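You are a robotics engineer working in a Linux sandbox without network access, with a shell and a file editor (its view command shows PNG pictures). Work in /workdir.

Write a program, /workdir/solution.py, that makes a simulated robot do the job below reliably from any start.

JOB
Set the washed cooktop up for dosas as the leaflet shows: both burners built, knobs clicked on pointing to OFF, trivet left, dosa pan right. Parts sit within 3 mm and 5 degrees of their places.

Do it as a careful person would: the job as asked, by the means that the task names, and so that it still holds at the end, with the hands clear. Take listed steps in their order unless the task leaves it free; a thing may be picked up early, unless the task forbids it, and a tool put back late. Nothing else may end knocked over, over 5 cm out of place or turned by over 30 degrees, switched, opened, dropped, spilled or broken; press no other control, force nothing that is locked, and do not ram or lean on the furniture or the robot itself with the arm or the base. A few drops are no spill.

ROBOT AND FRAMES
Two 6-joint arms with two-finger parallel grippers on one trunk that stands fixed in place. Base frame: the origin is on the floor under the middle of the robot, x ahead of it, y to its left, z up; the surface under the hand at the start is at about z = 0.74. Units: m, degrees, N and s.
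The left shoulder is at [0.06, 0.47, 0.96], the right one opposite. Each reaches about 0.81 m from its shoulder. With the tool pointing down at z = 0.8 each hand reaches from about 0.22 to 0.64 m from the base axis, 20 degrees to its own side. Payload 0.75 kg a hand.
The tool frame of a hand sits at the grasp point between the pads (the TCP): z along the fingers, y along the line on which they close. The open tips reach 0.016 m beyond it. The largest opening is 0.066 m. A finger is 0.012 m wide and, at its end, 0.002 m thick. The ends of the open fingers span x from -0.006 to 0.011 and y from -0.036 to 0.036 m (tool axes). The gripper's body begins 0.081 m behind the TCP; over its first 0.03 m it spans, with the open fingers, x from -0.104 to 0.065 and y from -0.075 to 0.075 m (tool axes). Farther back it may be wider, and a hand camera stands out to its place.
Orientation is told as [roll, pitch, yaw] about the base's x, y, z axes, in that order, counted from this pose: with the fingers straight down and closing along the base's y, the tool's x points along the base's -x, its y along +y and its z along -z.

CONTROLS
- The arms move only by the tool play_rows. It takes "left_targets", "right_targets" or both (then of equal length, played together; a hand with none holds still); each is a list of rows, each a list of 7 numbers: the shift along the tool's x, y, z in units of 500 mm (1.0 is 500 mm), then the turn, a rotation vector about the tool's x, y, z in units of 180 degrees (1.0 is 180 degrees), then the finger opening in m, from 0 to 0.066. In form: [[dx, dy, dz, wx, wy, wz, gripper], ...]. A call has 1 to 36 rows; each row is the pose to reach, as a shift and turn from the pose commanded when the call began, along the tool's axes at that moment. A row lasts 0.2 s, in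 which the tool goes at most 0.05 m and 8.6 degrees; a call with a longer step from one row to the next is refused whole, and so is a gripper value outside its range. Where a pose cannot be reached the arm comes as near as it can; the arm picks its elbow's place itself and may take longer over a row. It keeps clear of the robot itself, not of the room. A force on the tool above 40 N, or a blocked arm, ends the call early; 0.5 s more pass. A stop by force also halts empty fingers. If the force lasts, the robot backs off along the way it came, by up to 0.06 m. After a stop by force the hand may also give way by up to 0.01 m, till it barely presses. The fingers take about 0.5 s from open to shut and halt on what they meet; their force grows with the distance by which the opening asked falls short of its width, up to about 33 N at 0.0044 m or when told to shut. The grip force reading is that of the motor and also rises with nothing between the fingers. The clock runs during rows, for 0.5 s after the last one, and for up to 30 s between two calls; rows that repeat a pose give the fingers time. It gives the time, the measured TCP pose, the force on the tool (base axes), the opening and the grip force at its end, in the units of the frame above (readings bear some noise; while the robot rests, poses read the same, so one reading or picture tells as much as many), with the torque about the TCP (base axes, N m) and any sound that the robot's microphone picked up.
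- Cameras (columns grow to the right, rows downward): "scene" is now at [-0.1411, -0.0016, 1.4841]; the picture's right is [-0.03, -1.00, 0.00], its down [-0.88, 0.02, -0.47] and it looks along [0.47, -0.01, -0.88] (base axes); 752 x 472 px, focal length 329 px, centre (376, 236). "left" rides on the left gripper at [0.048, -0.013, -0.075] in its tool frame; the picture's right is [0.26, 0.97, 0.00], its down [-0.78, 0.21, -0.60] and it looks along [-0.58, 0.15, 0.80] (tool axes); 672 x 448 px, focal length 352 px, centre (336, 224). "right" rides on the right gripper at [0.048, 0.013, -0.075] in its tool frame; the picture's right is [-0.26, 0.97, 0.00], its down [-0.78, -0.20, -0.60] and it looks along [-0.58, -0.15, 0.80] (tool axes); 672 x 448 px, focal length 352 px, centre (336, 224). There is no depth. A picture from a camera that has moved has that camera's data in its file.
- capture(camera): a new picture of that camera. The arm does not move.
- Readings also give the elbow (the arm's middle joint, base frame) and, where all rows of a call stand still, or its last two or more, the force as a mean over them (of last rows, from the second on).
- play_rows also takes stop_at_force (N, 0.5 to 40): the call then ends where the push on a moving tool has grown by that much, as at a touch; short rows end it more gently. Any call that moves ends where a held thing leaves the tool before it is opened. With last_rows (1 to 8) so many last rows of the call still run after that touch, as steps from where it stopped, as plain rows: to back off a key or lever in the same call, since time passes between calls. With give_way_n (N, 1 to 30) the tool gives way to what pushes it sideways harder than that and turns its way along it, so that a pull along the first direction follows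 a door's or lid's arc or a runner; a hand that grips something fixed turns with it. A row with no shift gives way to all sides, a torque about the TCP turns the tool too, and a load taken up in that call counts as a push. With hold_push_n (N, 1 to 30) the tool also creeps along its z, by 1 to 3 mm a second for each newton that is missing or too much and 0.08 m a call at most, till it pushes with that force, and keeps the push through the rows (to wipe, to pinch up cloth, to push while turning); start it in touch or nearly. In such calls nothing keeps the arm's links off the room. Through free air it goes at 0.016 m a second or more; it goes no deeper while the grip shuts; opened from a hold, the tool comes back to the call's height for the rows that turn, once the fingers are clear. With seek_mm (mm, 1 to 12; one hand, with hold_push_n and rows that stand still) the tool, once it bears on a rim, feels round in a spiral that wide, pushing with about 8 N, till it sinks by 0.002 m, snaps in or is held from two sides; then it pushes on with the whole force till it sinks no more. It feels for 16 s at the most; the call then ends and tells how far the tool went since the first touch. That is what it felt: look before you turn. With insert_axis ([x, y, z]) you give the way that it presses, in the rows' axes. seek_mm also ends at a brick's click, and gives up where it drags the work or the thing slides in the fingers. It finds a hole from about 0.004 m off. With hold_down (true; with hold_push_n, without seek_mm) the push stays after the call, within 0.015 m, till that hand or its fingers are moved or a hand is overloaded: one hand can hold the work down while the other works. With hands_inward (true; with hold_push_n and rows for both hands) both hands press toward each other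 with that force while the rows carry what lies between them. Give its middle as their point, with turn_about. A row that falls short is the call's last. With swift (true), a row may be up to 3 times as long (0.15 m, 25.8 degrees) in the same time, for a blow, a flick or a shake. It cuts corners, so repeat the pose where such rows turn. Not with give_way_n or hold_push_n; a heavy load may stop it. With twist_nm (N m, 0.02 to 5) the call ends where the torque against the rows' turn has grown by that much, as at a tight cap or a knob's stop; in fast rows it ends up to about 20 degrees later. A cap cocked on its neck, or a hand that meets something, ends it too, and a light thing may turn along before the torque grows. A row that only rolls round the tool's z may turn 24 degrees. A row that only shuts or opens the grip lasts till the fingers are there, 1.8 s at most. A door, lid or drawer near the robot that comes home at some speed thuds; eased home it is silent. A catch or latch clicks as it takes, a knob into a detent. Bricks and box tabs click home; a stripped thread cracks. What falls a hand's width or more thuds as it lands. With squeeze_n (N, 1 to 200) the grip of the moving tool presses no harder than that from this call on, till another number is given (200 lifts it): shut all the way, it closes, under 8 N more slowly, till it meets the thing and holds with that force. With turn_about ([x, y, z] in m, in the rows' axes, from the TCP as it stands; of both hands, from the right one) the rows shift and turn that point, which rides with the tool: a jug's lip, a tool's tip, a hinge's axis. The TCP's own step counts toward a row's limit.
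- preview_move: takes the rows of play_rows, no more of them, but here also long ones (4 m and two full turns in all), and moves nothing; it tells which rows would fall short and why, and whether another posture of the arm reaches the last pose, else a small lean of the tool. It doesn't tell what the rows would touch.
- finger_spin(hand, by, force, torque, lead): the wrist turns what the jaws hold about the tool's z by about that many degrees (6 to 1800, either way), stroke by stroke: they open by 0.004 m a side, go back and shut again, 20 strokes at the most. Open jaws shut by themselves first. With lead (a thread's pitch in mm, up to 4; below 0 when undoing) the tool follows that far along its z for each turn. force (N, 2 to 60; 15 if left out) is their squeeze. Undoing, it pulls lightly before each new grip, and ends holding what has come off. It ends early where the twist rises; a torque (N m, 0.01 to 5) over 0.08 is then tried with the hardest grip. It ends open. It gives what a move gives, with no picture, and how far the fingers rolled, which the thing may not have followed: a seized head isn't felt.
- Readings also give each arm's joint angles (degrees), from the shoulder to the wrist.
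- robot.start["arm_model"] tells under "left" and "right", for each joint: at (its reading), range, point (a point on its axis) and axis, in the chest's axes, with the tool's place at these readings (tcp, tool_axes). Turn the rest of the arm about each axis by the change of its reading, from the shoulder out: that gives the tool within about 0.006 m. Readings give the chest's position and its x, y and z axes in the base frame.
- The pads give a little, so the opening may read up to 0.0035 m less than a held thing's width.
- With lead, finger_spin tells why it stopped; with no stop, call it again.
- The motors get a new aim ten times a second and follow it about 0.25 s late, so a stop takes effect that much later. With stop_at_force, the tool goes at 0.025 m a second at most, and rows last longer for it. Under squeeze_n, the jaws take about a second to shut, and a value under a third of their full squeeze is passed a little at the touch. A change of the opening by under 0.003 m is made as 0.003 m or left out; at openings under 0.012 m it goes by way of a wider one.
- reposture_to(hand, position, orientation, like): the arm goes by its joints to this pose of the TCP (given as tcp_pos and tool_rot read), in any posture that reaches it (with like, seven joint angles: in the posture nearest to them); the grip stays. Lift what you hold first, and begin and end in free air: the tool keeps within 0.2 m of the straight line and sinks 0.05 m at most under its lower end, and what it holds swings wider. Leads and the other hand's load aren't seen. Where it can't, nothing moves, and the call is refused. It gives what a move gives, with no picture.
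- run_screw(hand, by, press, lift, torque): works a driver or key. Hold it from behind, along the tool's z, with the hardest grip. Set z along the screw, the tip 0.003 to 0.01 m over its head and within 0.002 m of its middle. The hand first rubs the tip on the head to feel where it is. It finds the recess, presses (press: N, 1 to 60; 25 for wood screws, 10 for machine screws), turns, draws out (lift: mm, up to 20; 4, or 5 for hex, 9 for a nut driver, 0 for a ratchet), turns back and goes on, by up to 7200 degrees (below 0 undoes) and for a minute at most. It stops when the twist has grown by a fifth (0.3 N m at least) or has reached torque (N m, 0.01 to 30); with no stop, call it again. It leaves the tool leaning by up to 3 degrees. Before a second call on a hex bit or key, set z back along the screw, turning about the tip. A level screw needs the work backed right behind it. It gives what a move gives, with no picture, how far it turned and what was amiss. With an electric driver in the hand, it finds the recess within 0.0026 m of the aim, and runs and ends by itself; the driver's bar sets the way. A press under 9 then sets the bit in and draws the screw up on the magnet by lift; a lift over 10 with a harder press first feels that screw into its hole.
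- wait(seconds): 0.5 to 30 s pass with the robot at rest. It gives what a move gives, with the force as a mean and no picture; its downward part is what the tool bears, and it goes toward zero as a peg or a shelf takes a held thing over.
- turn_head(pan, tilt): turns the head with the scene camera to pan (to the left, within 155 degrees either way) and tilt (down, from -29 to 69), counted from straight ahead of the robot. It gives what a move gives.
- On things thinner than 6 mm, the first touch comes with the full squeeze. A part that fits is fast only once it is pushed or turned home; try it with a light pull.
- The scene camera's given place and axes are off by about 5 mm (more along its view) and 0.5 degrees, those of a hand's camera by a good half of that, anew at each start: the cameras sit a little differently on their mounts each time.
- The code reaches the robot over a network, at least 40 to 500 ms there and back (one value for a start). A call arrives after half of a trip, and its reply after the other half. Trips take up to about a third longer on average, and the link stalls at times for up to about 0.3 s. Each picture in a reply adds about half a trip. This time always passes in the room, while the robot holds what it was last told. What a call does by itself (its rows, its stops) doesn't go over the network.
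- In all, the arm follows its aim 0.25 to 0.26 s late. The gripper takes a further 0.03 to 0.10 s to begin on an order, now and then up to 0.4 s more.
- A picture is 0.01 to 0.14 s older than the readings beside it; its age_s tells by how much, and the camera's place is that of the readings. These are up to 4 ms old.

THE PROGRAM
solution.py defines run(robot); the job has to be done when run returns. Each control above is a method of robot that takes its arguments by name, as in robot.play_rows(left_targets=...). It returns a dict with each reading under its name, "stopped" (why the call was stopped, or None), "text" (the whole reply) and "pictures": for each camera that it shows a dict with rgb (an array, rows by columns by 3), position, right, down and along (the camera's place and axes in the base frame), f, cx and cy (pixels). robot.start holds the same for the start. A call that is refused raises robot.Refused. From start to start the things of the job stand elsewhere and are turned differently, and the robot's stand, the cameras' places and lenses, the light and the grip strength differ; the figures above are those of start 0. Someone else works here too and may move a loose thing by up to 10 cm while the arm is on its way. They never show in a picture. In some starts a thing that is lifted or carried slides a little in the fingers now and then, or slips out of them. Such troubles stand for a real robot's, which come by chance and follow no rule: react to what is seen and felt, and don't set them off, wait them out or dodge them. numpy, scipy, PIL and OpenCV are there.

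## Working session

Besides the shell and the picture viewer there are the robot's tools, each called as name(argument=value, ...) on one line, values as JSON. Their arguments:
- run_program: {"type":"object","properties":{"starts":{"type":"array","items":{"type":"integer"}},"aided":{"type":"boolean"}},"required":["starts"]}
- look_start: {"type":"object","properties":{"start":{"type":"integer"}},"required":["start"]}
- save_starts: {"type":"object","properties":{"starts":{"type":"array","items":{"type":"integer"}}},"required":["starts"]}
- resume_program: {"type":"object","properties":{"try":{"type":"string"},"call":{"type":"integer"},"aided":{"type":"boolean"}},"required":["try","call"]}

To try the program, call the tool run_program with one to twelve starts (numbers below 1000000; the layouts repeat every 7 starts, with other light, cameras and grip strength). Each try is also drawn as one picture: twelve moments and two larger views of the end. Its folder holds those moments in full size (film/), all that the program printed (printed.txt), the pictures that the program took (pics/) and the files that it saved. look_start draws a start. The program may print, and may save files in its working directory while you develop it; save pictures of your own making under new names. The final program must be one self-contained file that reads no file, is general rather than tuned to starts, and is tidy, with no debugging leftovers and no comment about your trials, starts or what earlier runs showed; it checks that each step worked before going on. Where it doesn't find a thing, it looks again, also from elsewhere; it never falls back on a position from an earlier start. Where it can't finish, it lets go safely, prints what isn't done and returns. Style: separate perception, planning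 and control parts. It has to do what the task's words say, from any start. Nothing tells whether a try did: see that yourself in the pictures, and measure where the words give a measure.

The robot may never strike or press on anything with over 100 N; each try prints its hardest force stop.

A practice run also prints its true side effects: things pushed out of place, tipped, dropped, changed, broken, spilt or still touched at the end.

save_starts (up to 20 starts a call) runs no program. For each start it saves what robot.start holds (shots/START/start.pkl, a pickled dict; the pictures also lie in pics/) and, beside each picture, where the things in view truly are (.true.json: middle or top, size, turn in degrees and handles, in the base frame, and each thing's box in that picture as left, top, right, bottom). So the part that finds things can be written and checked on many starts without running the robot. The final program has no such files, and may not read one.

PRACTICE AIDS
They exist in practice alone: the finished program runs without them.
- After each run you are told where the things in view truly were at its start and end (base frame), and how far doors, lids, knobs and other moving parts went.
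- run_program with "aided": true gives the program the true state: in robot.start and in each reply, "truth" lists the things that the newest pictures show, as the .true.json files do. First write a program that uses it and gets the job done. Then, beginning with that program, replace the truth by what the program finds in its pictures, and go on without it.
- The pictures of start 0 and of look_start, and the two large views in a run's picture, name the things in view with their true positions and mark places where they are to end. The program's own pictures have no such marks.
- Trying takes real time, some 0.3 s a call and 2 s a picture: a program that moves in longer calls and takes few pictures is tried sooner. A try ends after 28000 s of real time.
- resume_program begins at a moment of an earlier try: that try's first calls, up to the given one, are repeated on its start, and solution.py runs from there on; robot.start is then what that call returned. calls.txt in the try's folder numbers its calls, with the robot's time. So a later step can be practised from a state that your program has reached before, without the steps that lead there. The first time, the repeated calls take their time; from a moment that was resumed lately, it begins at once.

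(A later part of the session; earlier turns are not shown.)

```bash
cd /workdir; python3 -c "
import pickle
for i in range(14):
    d=pickle.load(open(f'shots/{i}/start.pkl','rb'))
    p=d['pictures']['scene']
    print(i,p['position'],p['along'],p['f'],p['rgb'].shape,d['head pan, tilt'],d['chest position'],d['chest axes'][0],d['left_tcp_pos'],d['right_tcp_pos'],d['pictures']['left']['f'],d['pictures']['right']['f'],d['pictures']['left']['rgb'].shape)
import numpy as np
from scipy.spatial.transform import Rotation as R
R0=np.diag([-1,1,-1.])
for i in range(14):
    d=pickle.load(open(f'shots/{i}/start.pkl','rb'))
    for h in ('left','right'):
        p=d['pictures'][h]
        Rt=R.from_euler('xyz',d[h+'_tool_rot'],degrees=True).as_matrix()@R0
        print(i,h,np.round(Rt.T@(p['position']-d[h+'_tcp_pos']),4),np.round(Rt.T@p['right'],3),np.round(Rt.T@p['along'],3),p['f'],p['cx'],p['cy'])
"
```

```text
0 [-0.1411 -0.0016  1.4841] [ 0.4692 -0.0119 -0.883 ] 328.7 (472, 752, 3) [-1.4, 62.0] [-0.0, -0.0001, 0.9601] [1.0, -0.0002, 0.0] [0.3439, 0.0782, 0.9955] [0.3189, -0.1527, 1.0245] 352.5 352.5 (448, 672, 3)
1 [-0.1377  0.0071  1.4878] [ 0.5131  0.0521 -0.8567] 323.5 (472, 752, 3) [5.8, 59.0] [-0.0, -0.0001, 0.9601] [1.0, -0.0002, 0.0] [0.3335, 0.1159, 0.9966] [0.3232, -0.1406, 0.997] 352.5 352.5 (448, 672, 3)
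2 [-1.2720e-01 -9.0000e-04  1.4995e+00] [ 0.6459 -0.0068 -0.7634] 294.4 (472, 752, 3) [-0.6, 49.8] [-0.0, -0.0001, 0.96] [1.0, 0.0, 0.0] [0.3317, 0.1215, 0.9971] [0.3329, -0.1169, 1.0375] 352.5 352.5 (448, 672, 3)
3 [-0.1433 -0.004   1.4822] [ 0.442  -0.0286 -0.8966] 287.0 (472, 752, 3) [-3.7, 63.7] [0.0001, 0.0001, 0.96] [1.0, -0.0002, 0.0] [0.3418, 0.0883, 1.0214] [0.3027, -0.1837, 1.0917] 352.5 352.5 (448, 672, 3)
4 [-0.1294  0.0042  1.4972] [ 0.6196  0.0334 -0.7842] 380.1 (472, 752, 3) [3.1, 51.6] [-0.0, 0.0, 0.9598] [1.0, 0.0, 0.0] [0.3296, 0.1267, 0.9973] [0.267, -0.111, 1.0674] 352.5 352.5 (448, 672, 3)
5 [-0.1273 -0.0044  1.5002] [ 0.65   -0.0367 -0.7591] 315.9 (472, 752, 3) [-3.2, 49.4] [-0.0001, 0.0001, 0.9601] [1.0, -0.0002, 0.0] [0.3321, 0.121, 1.0292] [0.3567, -0.2171, 1.0519] 352.5 352.5 (448, 672, 3)
6 [-1.2990e-01 -1.4000e-03  1.4965e+00] [ 0.6142 -0.0117 -0.7891] 353.8 (472, 752, 3) [-1.1, 52.1] [-0.0, -0.0, 0.9601] [1.0, -0.0002, 0.0] [0.3251, 0.1388, 0.997] [0.3118, -0.1661, 1.0398] 352.5 352.5 (448, 672, 3)
7 [-0.139  -0.0019  1.4861] [ 0.4942 -0.0139 -0.8693] 390.7 (472, 752, 3) [-1.6, 60.4] [0.0001, 0.0, 0.96] [1.0, 0.0, 0.0] [0.2716, 0.1011, 1.0566] [0.3781, -0.2419, 1.0583] 352.5 352.5 (448, 672, 3)
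8 [-0.1385  0.0037  1.4866] [ 0.5012  0.0272 -0.8649] 379.2 (472, 752, 3) [3.1, 59.9] [-0.0, -0.0001, 0.9599] [1.0, -0.0002, 0.0] [0.3219, 0.1458, 0.997] [0.3109, -0.1678, 1.0707] 352.5 352.5 (448, 672, 3)
9 [-0.1336  0.0095  1.4926] [ 0.567   0.0731 -0.8205] 313.5 (472, 752, 3) [7.3, 55.1] [-0.0002, 0.0002, 0.9601] [1.0, 0.0, 0.0] [0.3138, 0.1639, 1.0327] [0.2764, -0.0836, 1.051] 352.5 352.5 (448, 672, 3)
10 [-0.1375 -0.0055  1.4878] [ 0.5149 -0.0411 -0.8563] 330.6 (472, 752, 3) [-4.6, 58.9] [0.0001, 0.0001, 0.9602] [1.0, 0.0, 0.0] [0.2688, 0.1079, 1.0734] [0.4084, -0.2478, 1.0265] 352.5 352.5 (448, 672, 3)
11 [-0.1383  0.0049  1.4869] [ 0.5043  0.0365 -0.8628] 285.6 (472, 752, 3) [4.1, 59.6] [0.0001, 0.0, 0.9599] [1.0, 0.0, 0.0] [0.3626, 0.2079, 1.0557] [0.3145, -0.1612, 1.0521] 352.5 352.5 (448, 672, 3)
12 [-1.3740e-01  1.0000e-03  1.4878e+00] [ 0.5152  0.0074 -0.857 ] 310.5 (472, 752, 3) [0.8, 59.0] [0.0, 0.0001, 0.96] [1.0, 0.0, 0.0] [0.3217, 0.1476, 1.0461] [0.3107, -0.1683, 1.0909] 352.5 352.5 (448, 672, 3)
13 [-0.1366 -0.0017  1.4886] [ 0.5264 -0.0122 -0.8502] 344.0 (472, 752, 3) [-1.3, 58.2] [0.0, -0.0001, 0.96] [1.0, 0.0, 0.0] [0.3332, 0.1182, 1.0312] [0.3184, -0.1531, 1.0516] 352.5 352.5 (448, 672, 3)
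0 left [ 0.0479 -0.0135 -0.0746] [ 0.255  0.967 -0.001] [-0.576  0.153  0.803] 352.5 336.0 224.0
0 right [ 0.0476  0.0125 -0.0745] [-0.256  0.967 -0.001] [-0.577 -0.152  0.803] 352.5 336.0 224.0
1 left [ 0.0492 -0.0119 -0.0746] [ 0.256  0.967 -0.001] [-0.576  0.153  0.803] 352.5 336.0 224.0
1 right [ 0.0491  0.0128 -0.0745] [-0.255  0.967 -0.001] [-0.575 -0.151  0.804] 352.5 336.0 224.0
2 left [ 0.0483 -0.0136 -0.0742] [ 0.256  0.967 -0.001] [-0.576  0.153  0.803] 352.5 336.0 224.0
2 right [ 0.0476  0.012  -0.0745] [-0.255  0.967 -0.001] [-0.576 -0.152  0.803] 352.5 336.0 224.0
3 left [ 0.0491 -0.0127 -0.0745] [ 0.257  0.966 -0.001] [-0.575  0.154  0.804] 352.5 336.0 224.0
3 right [ 0.049   0.0126 -0.0745] [-0.256  0.967  0.001] [-0.575 -0.153  0.804] 352.5 336.0 224.0
4 left [ 0.0474 -0.0129 -0.0745] [ 0.256  0.967 -0.   ] [-0.577  0.153  0.802] 352.5 336.0 224.0
4 right [ 0.048   0.0132 -0.0745] [-0.256  0.967 -0.   ] [-0.577 -0.153  0.802] 352.5 336.0 224.0
5 left [ 0.049  -0.0119 -0.0745] [ 0.253  0.967 -0.001] [-0.576  0.151  0.803] 352.5 336.0 224.0
5 right [ 0.0491  0.0128 -0.0742] [-0.258  0.966  0.001] [-0.575 -0.154  0.803] 352.5 336.0 224.0
6 left [ 0.0485 -0.0138 -0.0744] [0.253 0.967 0.001] [-0.578  0.151  0.802] 352.5 336.0 224.0
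6 right [ 0.0475  0.0123 -0.0742] [-0.258  0.966 -0.   ] [-0.577 -0.154  0.802] 352.5 336.0 224.0
7 left [ 0.0487 -0.0121 -0.0748] [ 0.256  0.967 -0.001] [-0.576  0.153  0.803] 352.5 336.0 224.0
7 right [ 0.0489  0.0133 -0.0746] [-0.256  0.967  0.   ] [-0.575 -0.153  0.804] 352.5 336.0 224.0
8 left [ 0.0487 -0.0125 -0.0743] [0.256 0.967 0.   ] [-0.578  0.152  0.802] 352.5 336.0 224.0
8 right [ 0.0488  0.0125 -0.0744] [-0.256  0.967 -0.   ] [-0.578 -0.153  0.802] 352.5 336.0 224.0
9 left [ 0.0475 -0.0123 -0.0743] [0.255 0.967 0.001] [-0.578  0.151  0.802] 352.5 336.0 224.0
9 right [ 0.0481  0.0136 -0.0744] [-0.257  0.966 -0.   ] [-0.578 -0.154  0.802] 352.5 336.0 224.0
10 left [ 0.0482 -0.0121 -0.0745] [ 0.256  0.967 -0.001] [-0.576  0.153  0.803] 352.5 336.0 224.0
10 right [ 0.0489  0.0133 -0.0743] [-0.255  0.967  0.   ] [-0.575 -0.152  0.804] 352.5 336.0 224.0
11 left [ 0.049  -0.0134 -0.0744] [ 0.254  0.967 -0.001] [-0.577  0.152  0.802] 352.5 336.0 224.0
11 right [ 0.0486  0.0119 -0.0744] [-0.258  0.966 -0.   ] [-0.577 -0.153  0.802] 352.5 336.0 224.0
12 left [ 0.0484 -0.0119 -0.0741] [ 0.257  0.966 -0.   ] [-0.576  0.153  0.803] 352.5 336.0 224.0
12 right [ 0.0486  0.0133 -0.0742] [-0.255  0.967 -0.   ] [-0.577 -0.152  0.802] 352.5 336.0 224.0
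13 left [ 0.048  -0.0135 -0.0745] [ 0.257  0.966 -0.   ] [-0.576  0.153  0.803] 352.5 336.0 224.0
13 right [ 0.0476  0.0125 -0.0745] [-0.255  0.967 -0.   ] [-0.576 -0.152  0.803] 352.5 336.0 224.0
```

View /workdir/runs/002_start6/pics/000_scene.png

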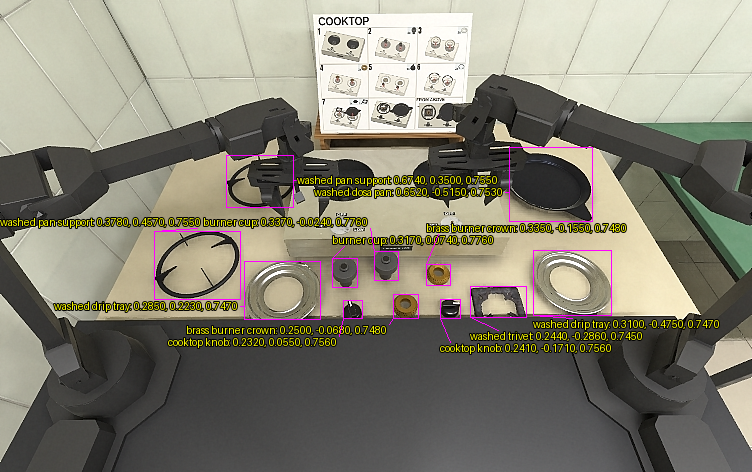

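```bash
cd /workdir; python3 -c "
import cv2
a=cv2.imread('shots/6/pics/000_scene.png')[5:150,300:490]
b=cv2.imread('shots/4/pics/000_scene.png')[0:145,305:495]
import numpy as np
cv2.imwrite('tmp/a.png',cv2.resize(np.hstack([a,b]),None,fx=5,fy=5,interpolation=cv2.INTER_CUBIC))
"; ls -R runs
```

```text
runs:
002_start6

runs/002_start6:
pics

runs/002_start6/pics:
000_left.json
000_left.png
000_right.json
000_right.png
000_scene.json
000_scene.png
```

View /workdir/tmp/a.png

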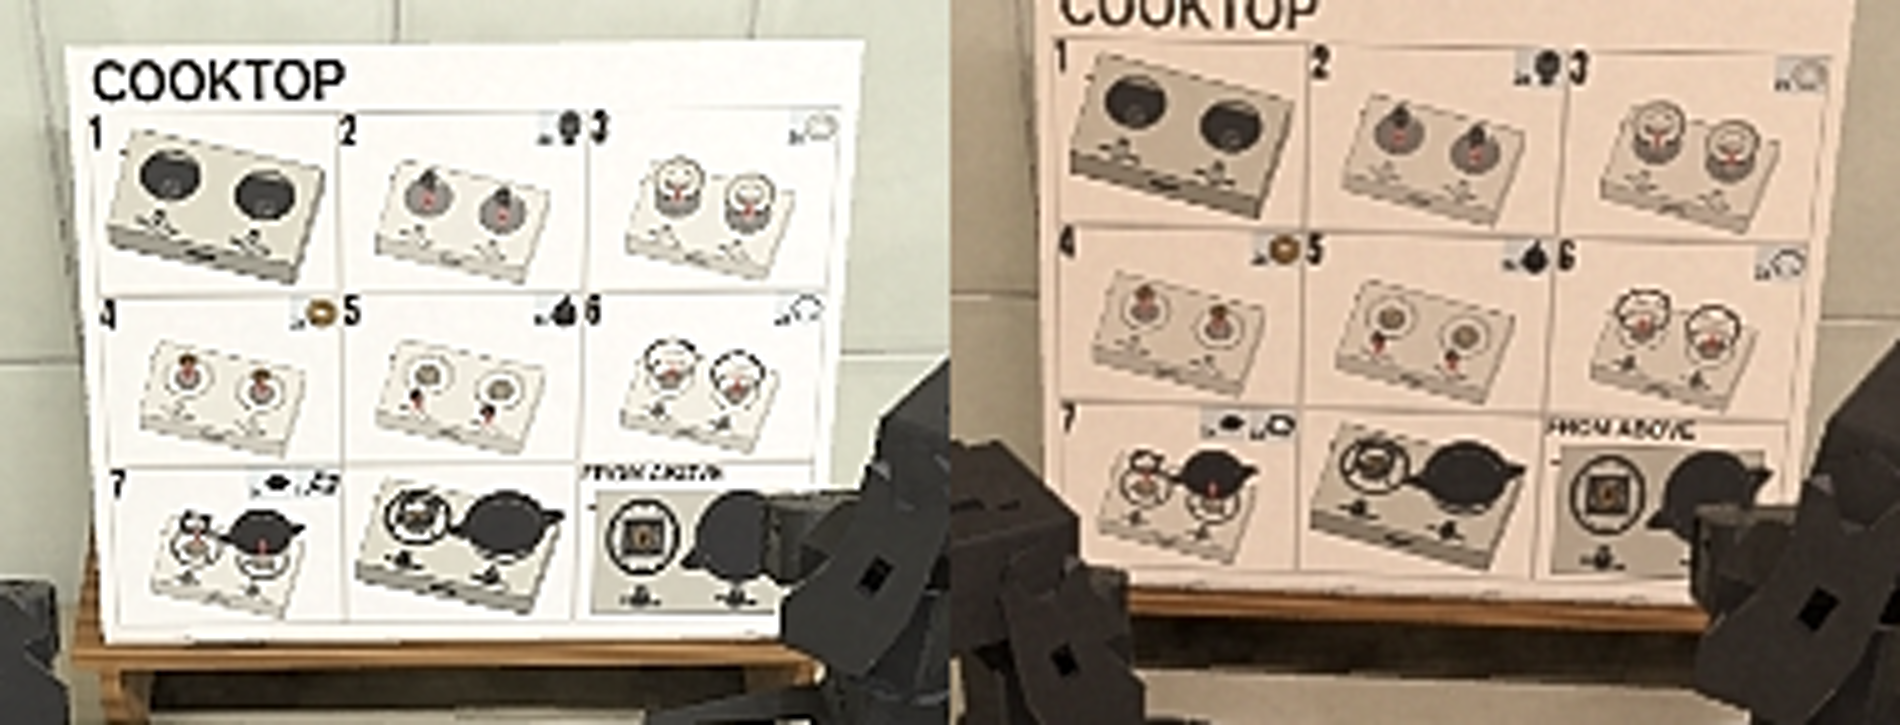

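```bash
cd /workdir; cat > solution.py <<'EOF'
import os, sys, pickle, time
import numpy as np
from scipy.spatial.transform import Rotation as R
R0=np.diag([-1,1,-1.])
def rot(rpy): return R.from_euler('xyz',rpy,degrees=True).as_matrix()@R0
def run(robot):
    print(os.getcwd(), os.listdir('.'), os.path.exists('/workdir/shots'), sys.version, os.cpu_count())
    print([k for k in dir(robot) if not k.startswith('_')])
    print(robot.start.get('truth'))
    log=[]
    def show(r):
        print(r['text']); print({k:v for k,v in r.items() if k not in('text','pictures')}.keys(), list(r.get('pictures',{}).keys())); log.append(r)
    show(robot.reposture_to(hand='left',position=[0.35,0.40,1.05],orientation=[0,0,0]))
    show(robot.reposture_to(hand='right',position=[0.35,-0.40,1.05],orientation=[0,0,0]))
    show(robot.turn_head(pan=0,tilt=45))
    show(robot.reposture_to(hand='left',position=[0.62,0.03,1.02],orientation=[0,-45,-20]))
    show(robot.capture(camera='left'))
    show(robot.play_rows(left_targets=[[0,0,0.04,0,0,0,0.066],[0,0,0.08,0,0,0,0.066]]))
    show(robot.wait(seconds=0.5))
    show(robot.capture(camera='left'))
    pickle.dump(log,open('log.pkl','wb'))
EOF
```

```text
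(no output)
```

run_program(starts=[0], aided=true)

```text
start 0: the program crashed; ended at 5 s after 4 calls; force stops 0; side effects: none; picture: runs/003_start0/film.png
truly, at the start (base frame, m): burner cup middle [0.351, 0.064, 0.777], turned -77.0 degrees; washed drip tray middle [0.29, 0.222, 0.747], turned -92.0 degrees; brass burner crown middle [0.352, -0.121, 0.748], turned -120.0 degrees; washed pan support middle [0.586, 0.337, 0.755], turned -59.0 degrees; burner cup middle [0.34, -0.023, 0.776], turned -108.0 degrees; washed drip tray middle [0.32, -0.55, 0.747], turned -99.0 degrees; brass burner crown middle [0.257, -0.075, 0.748], turned -92.0 degrees; washed pan support middle [0.412, 0.473, 0.755], turned -39.0 degrees; washed trivet middle [0.291, -0.299, 0.745], turned -61.0 degrees; washed dosa pan middle [0.672, -0.513, 0.753], turned 2.0 degrees; cooktop knob middle [0.249, 0.061, 0.756], turned -30.0 degrees; cooktop knob middle [0.232, -0.158, 0.756], turned -165.0 degrees
truly, at the end (base frame, m): burner cup middle [0.351, 0.064, 0.777], turned -77.0 degrees; washed drip tray middle [0.29, 0.222, 0.747], turned -92.0 degrees; brass burner crown middle [0.352, -0.121, 0.748], turned -120.0 degrees; washed pan support middle [0.586, 0.337, 0.755], turned -59.0 degrees; burner cup middle [0.34, -0.023, 0.776], turned -108.0 degrees; washed drip tray middle [0.32, -0.55, 0.747], turned -99.0 degrees; brass burner crown middle [0.257, -0.075, 0.748], turned -92.0 degrees; washed pan support middle [0.412, 0.473, 0.755], turned -39.0 degrees; washed trivet middle [0.291, -0.299, 0.745], turned -61.0 degrees; washed dosa pan middle [0.672, -0.513, 0.753], turned 2.0 degrees; cooktop knob middle [0.249, 0.061, 0.756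], turned -30.0 degrees; cooktop knob middle [0.232, -0.158, 0.756], turned -165.0 degrees
t_joint angles: [13.8, -10.3, 0.0, 104.6, 0.0, 87.0, 13.7]
right_elbow: [0.065, -0.4691, 1.2659]
chest position: [-0.0, -0.0001, 0.9601]
chest axes: [[1.0, -0.0001, 0.0], [0.0001, 1.0, 0.0], [0.0, 0.0, 1.0]]
head pan, tilt: [-1.4, 62.0]
dict_keys(['stopped', 'time_s', 'left_tcp_pos', 'left_tool_rot', 'left_contact_force', 'left_wrist_torque', 'left_finger_gap', 'left_gripper_force', 'left_joint angles', 'left_elbow', 'right_tcp_pos', 'right_tool_rot', 'right_contact_force', 'right_wrist_torque', 'right_finger_gap', 'right_gripper_force', 'right_joint angles', 'right_elbow', 'chest position', 'chest axes', 'head pan, tilt', 'truth']) []
time_s: 4.6
left_tcp_pos: [0.3512, 0.3986, 1.0441]
left_tool_rot: [0.4, 1.1, 0.1]
left_contact_force: [6.1, -1.8, 1.8]
left_wrist_torque: [0.07, 0.06, 0.06]
left_finger_gap: 0.0659
left_gripper_force: 0.1
left_joint angles: [13.9, -10.4, 0.0, 104.6, -0.1, 87.0, 13.9]
left_elbow: [0.064, 0.469, 1.2658]
right_tcp_pos: [0.3502, -0.3986, 1.0437]
right_tool_rot: [-0.2, 1.2, 0.0]
right_contact_force: [7.4, 2.0, 2.1]
right_wrist_torque: [-0.04, -0.06, -0.12]
right_finger_gap: 0.0659
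right_gripper_force: 0.1
right_joint angles: [13.8, -10.5, 0.0, 104.8, 0.1, 87.0, 13.7]
right_elbow: [0.064, -0.469, 1.266]
chest position: [-0.0, -0.0001, 0.9601]
chest axes: [[1.0, 0.0, 0.0], [0.0, 1.0, 0.0], [0.0, 0.0, 1.0]]
head pan, tilt: [0.0, 45.0]
dict_keys(['stopped', 'time_s', 'left_tcp_pos', 'left_tool_rot', 'left_contact_force', 'left_wrist_torque', 'left_finger_gap', 'left_gripper_force', 'left_joint angles', 'left_elbow', 'right_tcp_pos', 'right_tool_rot', 'right_contact_force', 'right_wrist_torque', 'right_finger_gap', 'right_gripper_force', 'right_joint angles', 'right_elbow', 'chest position', 'chest axes', 'head pan, tilt', 'truth']) []
Traceback (most recent call last):
  File "solution.py", line 16, in run
    show(robot.reposture_to(hand='left',position=[0.62,0.03,1.02],orientation=[0,-45,-20]))
         ~~~~~~~~~~~~~~~~~~^^^^^^^^^^^^^^^^^^^^^^^^^^^^^^^^^^^^^^^^^^^^^^^^^^^^^^^^^^^^^^^
Refused: it found no way there; nothing moved
```

```bash
cd /workdir; ls -R runs/003_start0 | head -40; head -60 runs/003_start0/printed.txt | cut -c1-600; cat runs/003_start0/calls.txt
```

```text
runs/003_start0:
calls.txt
film
film.png
pics
printed.txt
solution.py

runs/003_start0/film:
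00_0s.png
01_0s.png
02_0s.png
03_0s.png
04_0s.png
05_0s.png
06_5s.png
07_5s.png
08_5s.png
09_5s.png
10_5s.png
11_5s.png

runs/003_start0/pics:
000_left.json
000_left.png
000_right.json
000_right.png
000_scene.json
000_scene.png
/workdir/runs/003_start0 ['.link', 'solution.py', 'printed.txt', 'pics'] True 3.13.15 (main, Aug  5 2026, 12:25:43) [GCC 15.3.0] 2
['Refused', 'start']
[{'name': 'burner cup', 'centre': [0.351, 0.064, 0.777], 'size': [0.058, 0.058, 0.073], 'yaw': -77.0, 'tilt': 0, 'foot_top_z': [0.74, 0.813]}, {'name': 'washed drip tray', 'centre': [0.29, 0.222, 0.747], 'size': [0.179, 0.179, 0.014], 'yaw': -92.0, 'tilt': 0, 'foot_top_z': [0.74, 0.754]}, {'name': 'brass burner crown', 'centre': [0.352, -0.121, 0.748], 'size': [0.058, 0.058, 0.016], 'yaw': -120.0, 'tilt': 0, 'foot_top_z': [0.74, 0.756]}, {'name': 'washed pan support', 'centre': [0.586, 0.337, 0.755], 'size': [0.205, 0.205, 0.031], 'yaw': -59.0, 'tilt': 0, 'foot_top_z': [0.74, 0.771]}, {'name':
time_s: 1.6
left_tcp_pos: [0.3517, 0.3985, 1.0446]
left_tool_rot: [0.4, 1.0, 0.1]
left_contact_force: [6.5, -1.7, 2.7]
left_wrist_torque: [0.12, 0.07, 0.09]
left_finger_gap: 0.0659
left_gripper_force: 0.0
left_joint angles: [13.9, -10.3, 0.0, 104.4, -0.2, 87.1, 14.0]
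left_elbow: [0.0651, 0.4691, 1.266]
right_tcp_pos: [0.3193, -0.1528, 1.0244]
right_tool_rot: [-0.9, 0.7, 0.2]
right_contact_force: [1.3, 0.9, 0.2]
right_wrist_torque: [-0.01, 0.1, 0.05]
right_finger_gap: 0.0659
right_gripper_force: 0.1
right_joint angles: [50.7, 10.7, 0.0, 83.0, 0.0, 87.4, 50.4]
right_elbow: [0.1321, -0.3809, 1.244]
chest position: [-0.0, -0.0001, 0.9601]
chest axes: [[1.0, 0.0001, 0.0], [-0.0001, 1.0, 0.0], [0.0, 0.0, 1.0]]
head pan, tilt: [-1.4, 62.0]
dict_keys(['stopped', 'time_s', 'left_tcp_pos', 'left_tool_rot', 'left_contact_force', 'left_wrist_torque', 'left_finger_gap', 'left_gripper_force', 'left_joint angles', 'left_elbow', 'right_tcp_pos', 'right_tool_rot', 'right_contact_force', 'right_wrist_torque', 'right_finger_gap', 'right_gripper_force', 'right_joint angles', 'right_elbow', 'chest position', 'chest axes', 'head pan, tilt', 'truth']) []
time_s: 3.2
left_tcp_pos: [0.3513, 0.3985, 1.0442]
left_tool_rot: [0.4, 1.1, 0.1]
left_contact_force: [6.3, -1.8, 2.2]
left_wrist_torque: [0.05, 0.06, 0.08]
left_finger_gap: 0.0659
left_gripper_force: 0.0
left_joint angles: [13.9, -10.4, 0.0, 104.6, -0.1, 87.0, 13.9]
left_elbow: [0.064, 0.469, 1.2658]
right_tcp_pos: [0.3512, -0.3982, 1.0436]
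right_tool_rot: [-0.3, 1.2, 0.0]
right_contact_force: [5.9, 2.3, 2.8]
right_wrist_torque: [-0.03, -0.04, -0.09]
right_finger_gap: 0.0659
right_gripper_force: 0.1
right_joint angles: [13.8, -10.3, 0.0, 104.6, 0.0, 87.0, 13.7]
right_elbow: [0.065, -0.4691, 1.2659]
chest position: [-0.0, -0.0001, 0.9601]
chest axes: [[1.0, -0.0001, 0.0], [0.0001, 1.0, 0.0], [0.0, 0.0, 1.0]]
head pan, tilt: [-1.4, 62.0]
dict_keys(['stopped', 'time_s', 'left_tcp_pos', 'left_tool_rot', 'left_contact_force', 'left_wrist_torque', 'left_finger_gap', 'left_gripper_force', 'left_joint angles', 'left_elbow', 'right_tcp_pos', 'right_tool_rot', 'right_contact_force', 'right_wrist_torque', 'right_finger_gap', 'right_gripper_force', 'right_joint angles', 'right_elbow', 'chest position', 'chest axes', 'head pan, tilt', 'truth']) []
time_s: 4.6
left_tcp_pos: [0.3512, 0.3986, 1.0441]
left_tool_rot: [0.4, 1.1, 0.1]
left_contact_force: [6.1, -1.8, 1.8]
left_wrist_torque: [0.07, 0.06, 0.06]
left_finger_gap: 0.0659
left_gripper_force: 0.1
left_joint angles: [13.9, -10.4, 0.0, 104.6, -0.1, 87.0, 13.9]
left_elbow: [0.064, 0.469, 1.2658]
right_tcp_pos: [0.3502, -0.3986, 1.0437]
right_tool_rot: [-0.2, 1.2, 0.0]
right_contact_force: [7.4, 2.0, 2.1]
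right_wrist_torque: [-0.04, -0.06, -0.12]
right_finger_gap: 0.0659
right_gripper_force: 0.1
1 1.6 s reposture_to
2 3.2 s reposture_to
3 4.6 s turn_head
```

```bash
mkdir -p /workdir/dev; cd /workdir; cat > dev/lib.py <<'EOF'
import numpy as np, pickle, cv2
from scipy.spatial.transform import Rotation as R
R0=np.diag([-1,1,-1.])
def rot(rpy): return R.from_euler('xyz',rpy,degrees=True).as_matrix()@R0
def rpy(M): return R.from_matrix(M@R0).as_euler('xyz',degrees=True)
def rv(v): return R.from_rotvec(v).as_matrix()
def rlog(M): return R.from_matrix(M).as_rotvec()
def Rz(d): return rv([0,0,np.radians(d)])
def Ry(d): return rv([0,np.radians(d),0])
def Rx(d): return rv([np.radians(d),0,0])
SH={'left':np.array([0.06,0.47,0.96]),'right':np.array([0.06,-0.47,0.96])}
def wrist_dist(hand,p,M): return np.linalg.norm(np.asarray(p)-0.2*M[:,2]-SH[hand])
def camR(p): return np.array([p['right'],p['down'],p['along']]).T
def ray(p,uv):
    return camR(p)@np.array([(uv[0]-p['cx'])/p['f'],(uv[1]-p['cy'])/p['f'],1])
def onplane(p,uv,z):
    d=ray(p,uv); o=np.array(p['position']); return o+d*(z-o[2])/d[2]
def proj(p,X):
    q=(np.asarray(X)-p['position'])@camR(p); return np.stack([p['cx']+p['f']*q[...,0]/q[...,2],p['cy']+p['f']*q[...,1]/q[...,2]],-1)
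class Dev:
    def __init__(s,robot):
        s.r=robot; s.log=[('start',{},robot.start)]; s.last=robot.start
        s.cmd={h:(np.array(robot.start[h+'_tcp_pos']),rot(robot.start[h+'_tool_rot'])) for h in SH}
        s.gap={h:0.066 for h in SH}
    def call(s,name,**k):
        r=getattr(s.r,name)(**k); s.log.append((name,k,r))
        if 'time_s' in r: s.last=r
        return r
    def pose(s,h): return np.array(s.last[h+'_tcp_pos']),rot(s.last[h+'_tool_rot'])
    def show(s,h,tag=''):
        r=s.last; p,M=s.cmd[h]
        print(f"[{len(s.log)-1}] {tag} t={r['time_s']} {h} pos={r[h+'_tcp_pos']} rot={r[h+'_tool_rot']} err={np.round((s.pose(h)[0]-p)*1000,1)} F={r[h+'_contact_force']} gap={r[h+'_finger_gap']} gf={r[h+'_gripper_force']} stop={r['stopped']}")
    def repost(s,h,p,M,**k):
        r=s.call('reposture_to',hand=h,position=list(map(float,p)),orientation=list(map(float,rpy(M))),**k); s.cmd[h]=(np.array(p,float),M); return r
    def move(s,h,p=None,M=None,gap=None,step=0.04,astep=8,hold=0,**k):
        p0,M0=s.cmd[h]; p=p0 if p is None else np.array(p,float); M=M0 if M is None else M
        if gap is not None: s.gap[h]=gap
        d=M0.T@(p-p0); w=rlog(M0.T@M)
        n=max(1,int(np.ceil(max(np.linalg.norm(d)/step,np.degrees(np.linalg.norm(w))/astep))))
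        rows=[[*(d*i/n/0.5),*(w*i/n/np.pi),s.gap[h]] for i in range(1,n+1)]
        rows+= [rows[-1]]*hold
        r=s.call('play_rows',**{h+'_targets':[[float(x) for x in q] for q in rows]},**k)
        s.cmd[h]=(p,M)
        return r
    def cap(s,c): return s.call('capture',camera=c)['pictures'][c]
    def save(s): pickle.dump(s.log,open('log.pkl','wb'))
def look_pose(h,cam_pos,target,up=(0,0,1),dev=None):
    "tool pose that puts the hand camera at cam_pos looking at target"
    sg=1 if h=='left' else -1
    C=np.array([[0.256*sg,0.967,0],[-0.776,0.206*sg,-0.596],[-0.576,0.153*sg,0.803]]).T
    U,_,V=np.linalg.svd(C); C=U@V
    c=np.array([0.0485,-0.0128*sg,-0.0745])
    a=np.asarray(target,float)-cam_pos; a/=np.linalg.norm(a)
    dn=np.asarray(up,float); dn=dn-a*(dn@a); dn/=np.linalg.norm(dn)
    Rc=np.array([np.cross(dn,a),dn,a]).T
    M=Rc@C.T
    return np.asarray(cam_pos)-M@c,M
EOF
python3 -c "
import sys; sys.path.insert(0,'dev')
from lib import *
d=pickle.load(open('shots/0/start.pkl','rb'))
p=d['pictures']['scene']
for uv,z in [((337,162),.81),((444,161),.81),((283,177),.81),((498,174),.81),((286,195),.74),((493,190),.74),((438,117),.81),((320,70),.85),((320,70),.88),((75,250),.85),((75,250),.88)]: print(uv,onplane(p,uv,z))
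for tgt in [(0.85,0.05,1.1),(0.85,0.05,0.95),(0.85,-0.1,0.95)]:
  for h,c in [('left',(0.58,0.1,1.08)),('right',(0.58,-0.15,1.03)),('right',(0.65,-0.15,1.0))]:
    q,M=look_pose(h,np.array(c),tgt); print(h,q,rpy(M),wrist_dist(h,q,M))
"

```

```text
(337, 162) [0.44072858 0.08656943 0.81      ]
(444, 161) [ 0.4369773  -0.19605915  0.81      ]
(283, 177) [0.39463742 0.22367291 0.81      ]
(498, 174) [ 0.39032073 -0.33011616  0.81      ]
(286, 195) [0.38799652 0.23218498 0.74      ]
(493, 190) [ 0.39033767 -0.33925484  0.74      ]
(438, 117) [ 0.60005593 -0.19877815  0.81      ]
(320, 70) [0.76133558 0.14280732 0.85      ]
(320, 70) [0.71864032 0.13597525 0.88      ]
(75, 250) [0.17825019 0.63356406 0.85      ]
(75, 250) [0.16314137 0.60351371 0.88      ]
left [0.66826885 0.08359345 1.08240299] [ 21.97366711 -54.68270385 -36.80620038] 0.6122221920583696
right [ 0.65121891 -0.09717126  1.04425945] [-28.99373838 -61.32386968  68.80923891] 0.5447338608833091
right [ 0.7107423  -0.08917362  1.02601661] [-39.77027845 -67.48931857  87.01892108] 0.584613586123016
left [0.65798726 0.08549745 1.03788108] [  7.78364148 -27.06512819 -27.21718966] 0.674599897986311
right [ 0.64932993 -0.09857051  1.00520668] [-12.14367687 -38.43475054  55.62569557] 0.6020573160771101
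right [ 0.71192176 -0.08799416  0.98031977] [-13.61637122 -41.60771369  65.04428161] 0.6452582467949756
left [0.64600511 0.05103333 1.04377941] [  9.18791403 -31.06416637 -53.93719994] 0.6636979252493476
right [ 0.66355129 -0.13446707  1.00094402] [-10.99504652 -35.73511022  28.89548817] 0.6110513574384431
right [ 0.7336292  -0.12903141  0.97484418] [-12.0434375  -38.20720399  33.07092848] 0.6529814253041765
```

View /workdir/runs/003_start0/film.png

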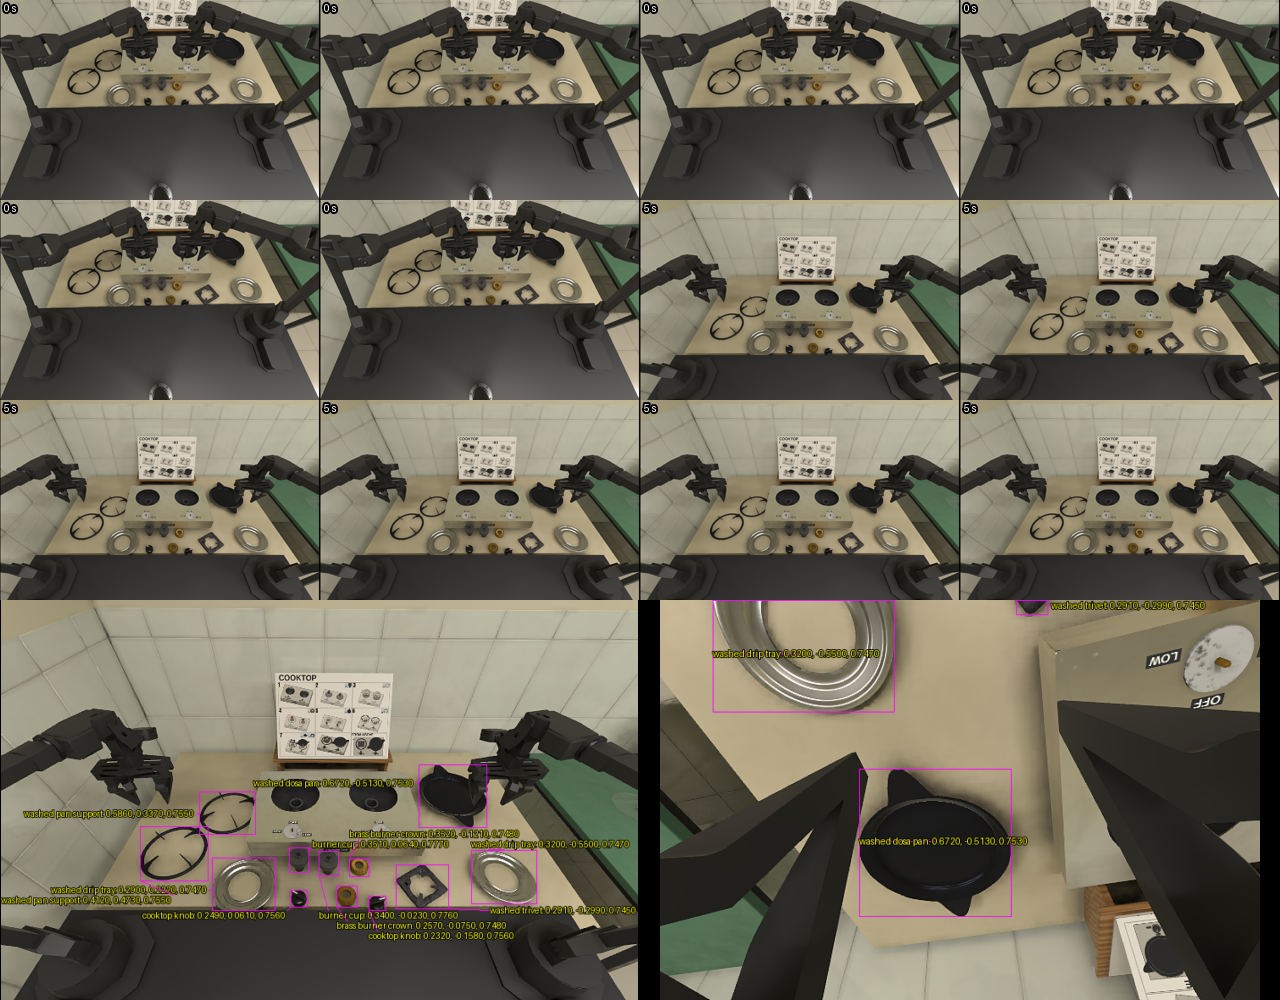

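```bash
cd /workdir; cat > solution.py <<'EOF'
import sys; sys.path.insert(0,'/workdir/dev')
from lib import *
def run(robot):
    d=Dev(robot)
    d.repost('left',[0.35,0.40,1.05],rot([0,0,0]))
    d.call('turn_head',pan=0,tilt=45)
    h='right'
    for c,t in [((0.52,-0.12,1.08),(0.85,-0.06,1.02)),((0.62,-0.19,0.98),(0.80,-0.20,0.92)),((0.66,-0.20,0.96),(0.80,-0.20,0.92)),((0.63,-0.12,0.98),(0.80,-0.08,0.93)),((0.60,-0.10,1.08),(0.83,-0.06,1.08))]:
        p,M=look_pose(h,np.array(c),t); print(p,rpy(M),wrist_dist(h,p,M))
        try:
            r=d.repost(h,p,M); d.show(h); d.cap(h)
        except robot.Refused as e: print(e)
    r=d.call('preview_move',right_targets=[[0,0,0.1,0,0,0,0.066],[0,0,0.6,0,0,0,0.066]]); print(r)
    r=d.move(h,d.cmd[h][0]+[-0.1,0,0]); print(r['text'],r['pictures'].keys())
    d.save()
EOF
```

```text
(no output)
```

run_program(starts=[0])

```text
start 0: the program ran to its end; ended at 7 s after 10 calls; force stops 0; side effects: none; picture: runs/004_start0/film.png
truly, at the start (base frame, m): burner cup middle [0.351, 0.064, 0.777], turned -77.0 degrees; washed drip tray middle [0.29, 0.222, 0.747], turned -92.0 degrees; brass burner crown middle [0.352, -0.121, 0.748], turned -120.0 degrees; washed pan support middle [0.586, 0.337, 0.755], turned -59.0 degrees; burner cup middle [0.34, -0.023, 0.776], turned -108.0 degrees; washed drip tray middle [0.32, -0.55, 0.747], turned -99.0 degrees; brass burner crown middle [0.257, -0.075, 0.748], turned -92.0 degrees; washed pan support middle [0.412, 0.473, 0.755], turned -39.0 degrees; washed trivet middle [0.291, -0.299, 0.745], turned -61.0 degrees; washed dosa pan middle [0.672, -0.513, 0.753], turned 2.0 degrees; cooktop knob middle [0.249, 0.061, 0.756], turned -30.0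 degrees; cooktop knob middle [0.232, -0.158, 0.756], turned -165.0 degrees
truly, at the end (base frame, m): burner cup middle [0.351, 0.064, 0.777], turned -77.0 degrees; washed drip tray middle [0.29, 0.222, 0.747], turned -92.0 degrees; brass burner crown middle [0.352, -0.121, 0.748], turned -120.0 degrees; washed pan support middle [0.586, 0.337, 0.755], turned -59.0 degrees; burner cup middle [0.34, -0.023, 0.776], turned -108.0 degrees; washed drip tray middle [0.32, -0.55, 0.747], turned -99.0 degrees; brass burner crown middle [0.257, -0.075, 0.748], turned -92.0 degrees; washed pan support middle [0.412, 0.473, 0.755], turned -39.0 degrees; washed trivet middle [0.291, -0.299, 0.745], turned -61.0 degrees; washed dosa pan middle [0.672, -0.513, 0.753], turned 2.0 degrees; cooktop knob middle [0.249, 0.061, 0.756], turned -30.0 degrees; cooktop knob middle [0.232, -0.158, 0.756], turned -165.0 degrees; leaflet middle [0.849, -0.05, 0.993], turned -90.0 degrees
[ 0.60616617 -0.10427299  1.06014069] [-13.56277606 -41.49767703  30.31357793] 0.588189388357908
[3]  t=4.7 right pos=[0.6027, -0.1036, 1.0447] rot=[-13.2, -39.7, 30.0] err=[ -3.5   0.7 -15.4] F=[-11.8, -10.5, -3.5] gap=0.0659 gf=0.2 stop=None
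[ 0.70369856 -0.19459037  0.94775378] [-10.17369561 -33.67766904  14.75644668] 0.6183494813021846
it found no way there; nothing moved
[ 0.74513269 -0.19994054  0.93138598] [-11.11125073 -36.01753468  18.47211141] 0.6382411716059659
it found no way there; nothing moved
[ 0.71284093 -0.10044694  0.95133996] [-11.09912062 -35.98815278  31.70550094] 0.6519065754429405
it found no way there; nothing moved
[ 0.68838103 -0.08456904  1.07587468] [-19.04614882 -50.91066949  33.8473277 ] 0.6359336760094948
it found no way there; nothing moved
{'stopped': None, 'text': 'right hand would fall short: row 2 (row 2: the arm is stretched; short by 0.236 m and 0.0 degrees; no clear posture reaches the last pose from here)', 'right hand would fall short': 'row 2 (row 2: the arm is stretched; short by 0.236 m and 0.0 degrees; no clear posture reaches the last pose from here)', 'pictures': {}}
time_s: 7.0
left_tcp_pos: [0.3503, 0.3993, 1.0441]
left_tool_rot: [0.4, 1.2, 0.1]
left_contact_force: [4.6, -2.0, 2.0]
left_wrist_torque: [0.08, 0.05, 0.11]
left_finger_gap: 0.0659
left_gripper_force: 0.0
left_joint angles: [13.7, -10.4, 0.0, 104.7, -0.1, 87.0, 13.8]
left_elbow: [0.064, 0.469, 1.2658]
right_tcp_pos: [0.5072, -0.1037, 1.0378]
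right_tool_rot: [-14.0, -39.3, 30.6]
right_contact_force: [9.0, 8.5, 1.8]
right_wrist_torque: [-0.03, 0.12, -0.06]
right_finger_gap: 0.0659
right_gripper_force: 0.1
right_joint angles: [47.4, 22.5, 0.0, 72.5, -30.2, 54.4, 32.9]
right_elbow: [0.1751, -0.345, 1.214]
right joints allow a turn about the tool's z of: [140.0, -200.0]
chest position: [-0.0, -0.0001, 0.9601]
chest axes: [[1.0, 0.0, 0.0], [0.0, 1.0, 0.0], [0.0, 0.0, 1.0]]
head pan, tilt: [-0.1, 45.0] dict_keys([])
```

```bash
cd /workdir; ls runs/004_start0/pics; python3 -c "
import cv2,glob
f=sorted(glob.glob('runs/004_start0/pics/*right.png'))[-1]
a=cv2.imread(f)[::-1,::-1]
cv2.imwrite('tmp/a.png',cv2.resize(a,None,fx=2.2,fy=2.2,interpolation=cv2.INTER_CUBIC))"
```

```text
000_left.json
000_left.png
000_right.json
000_right.png
000_scene.json
000_scene.png
004_right.json
004_right.png
```

View /workdir/tmp/a.png

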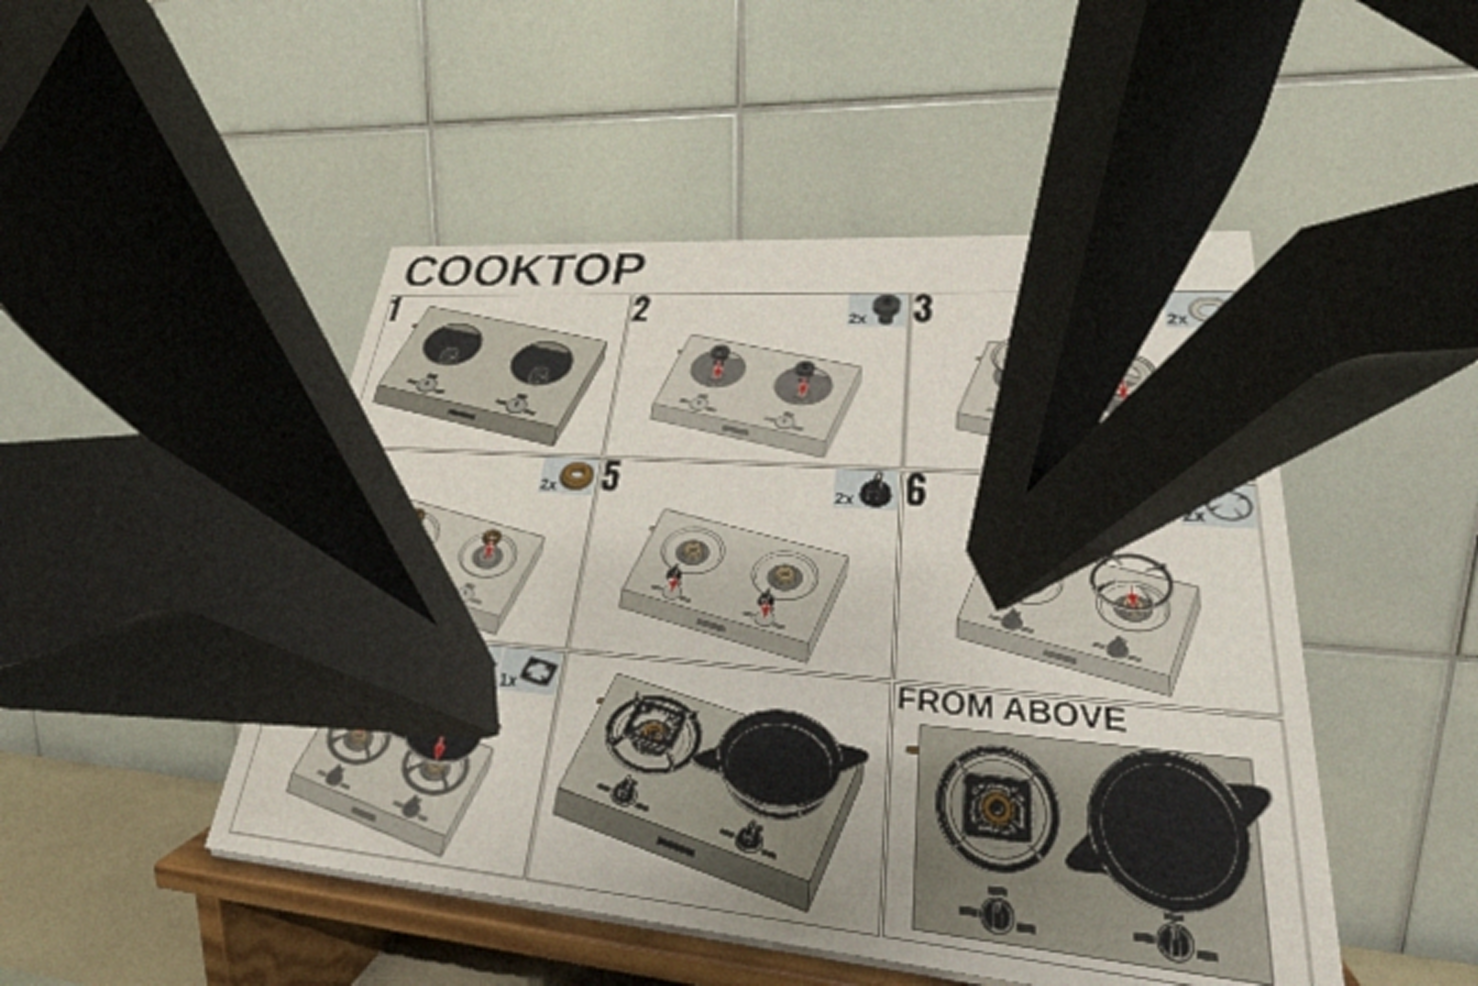

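```bash
cd /workdir; cat > solution.py <<'EOF'
import sys; sys.path.insert(0,'/workdir/dev')
from lib import *
def run(robot):
    d=Dev(robot)
    d.repost('left',[0.35,0.40,1.05],rot([0,0,0]))
    d.call('turn_head',pan=0,tilt=45)
    h='right'
    d.repost(h,[0.55,-0.25,1.05],Rz(25)@Ry(-70)@R0@Rz(80))
    for c,t,up in [((0.62,-0.22,1.02),(0.82,-0.17,0.90),(0,0.4,-1)),((0.67,-0.21,1.0),(0.82,-0.17,0.91),(0,0.4,-1)),((0.69,-0.20,0.99),(0.82,-0.17,0.92),(0,0.4,-1)),((0.66,-0.12,1.01),(0.82,-0.05,0.91),(0,0.4,-1)),((0.64,-0.08,1.03),(0.83,0.05,0.95),(0,0.4,-1))]:
        p,M=look_pose(h,np.array(c),t,up); print(p,rpy(M),wrist_dist(h,p,M))
        try:
            r=d.repost(h,p,M); d.show(h); d.cap(h); print(r['right_joint angles'])
        except robot.Refused as e: print(e)
    d.save()
EOF
python3 -c "
import sys; sys.path.insert(0,'dev')
from lib import *
h='right'
for c,t,up in [((0.62,-0.22,1.02),(0.82,-0.17,0.90),(0,0.4,-1)),((0.67,-0.21,1.0),(0.82,-0.17,0.91),(0,0.4,-1)),((0.69,-0.20,0.99),(0.82,-0.17,0.92),(0,0.4,-1)),((0.66,-0.12,1.01),(0.82,-0.05,0.91),(0,0.4,-1)),((0.64,-0.08,1.03),(0.83,0.05,0.95),(0,0.4,-1))]:
        p,M=look_pose(h,np.array(c),t,up); print(p,M[:,2],M[:,0],wrist_dist(h,p,M))
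"
```

```text
[ 0.69747195 -0.20251459  0.97806318] [ 0.99802238 -0.01452219  0.0611591 ] [-0.06246925 -0.12087682  0.99069995] 0.5146577524051191
[ 0.7472602  -0.19128514  0.95820339] [0.99801351 0.00138088 0.06298507] [-0.06234832 -0.12179988  0.99059451] 0.5617340167745601
[ 0.76949757 -0.18348527  0.95161067] [ 0.99398979 -0.02716605  0.10604855] [-0.10856804 -0.12033757  0.98677852] 0.5890023698505731
[ 0.73374025 -0.089696    0.96864323] [0.98516586 0.15668361 0.06998908] [-0.05041275 -0.12560451  0.9907987 ] 0.5908100181793251
[ 0.71183898 -0.0326869   1.00417421] [0.89631351 0.35713787 0.26282053] [-0.20778705 -0.18532282  0.96045822] 0.5977214629645032
```

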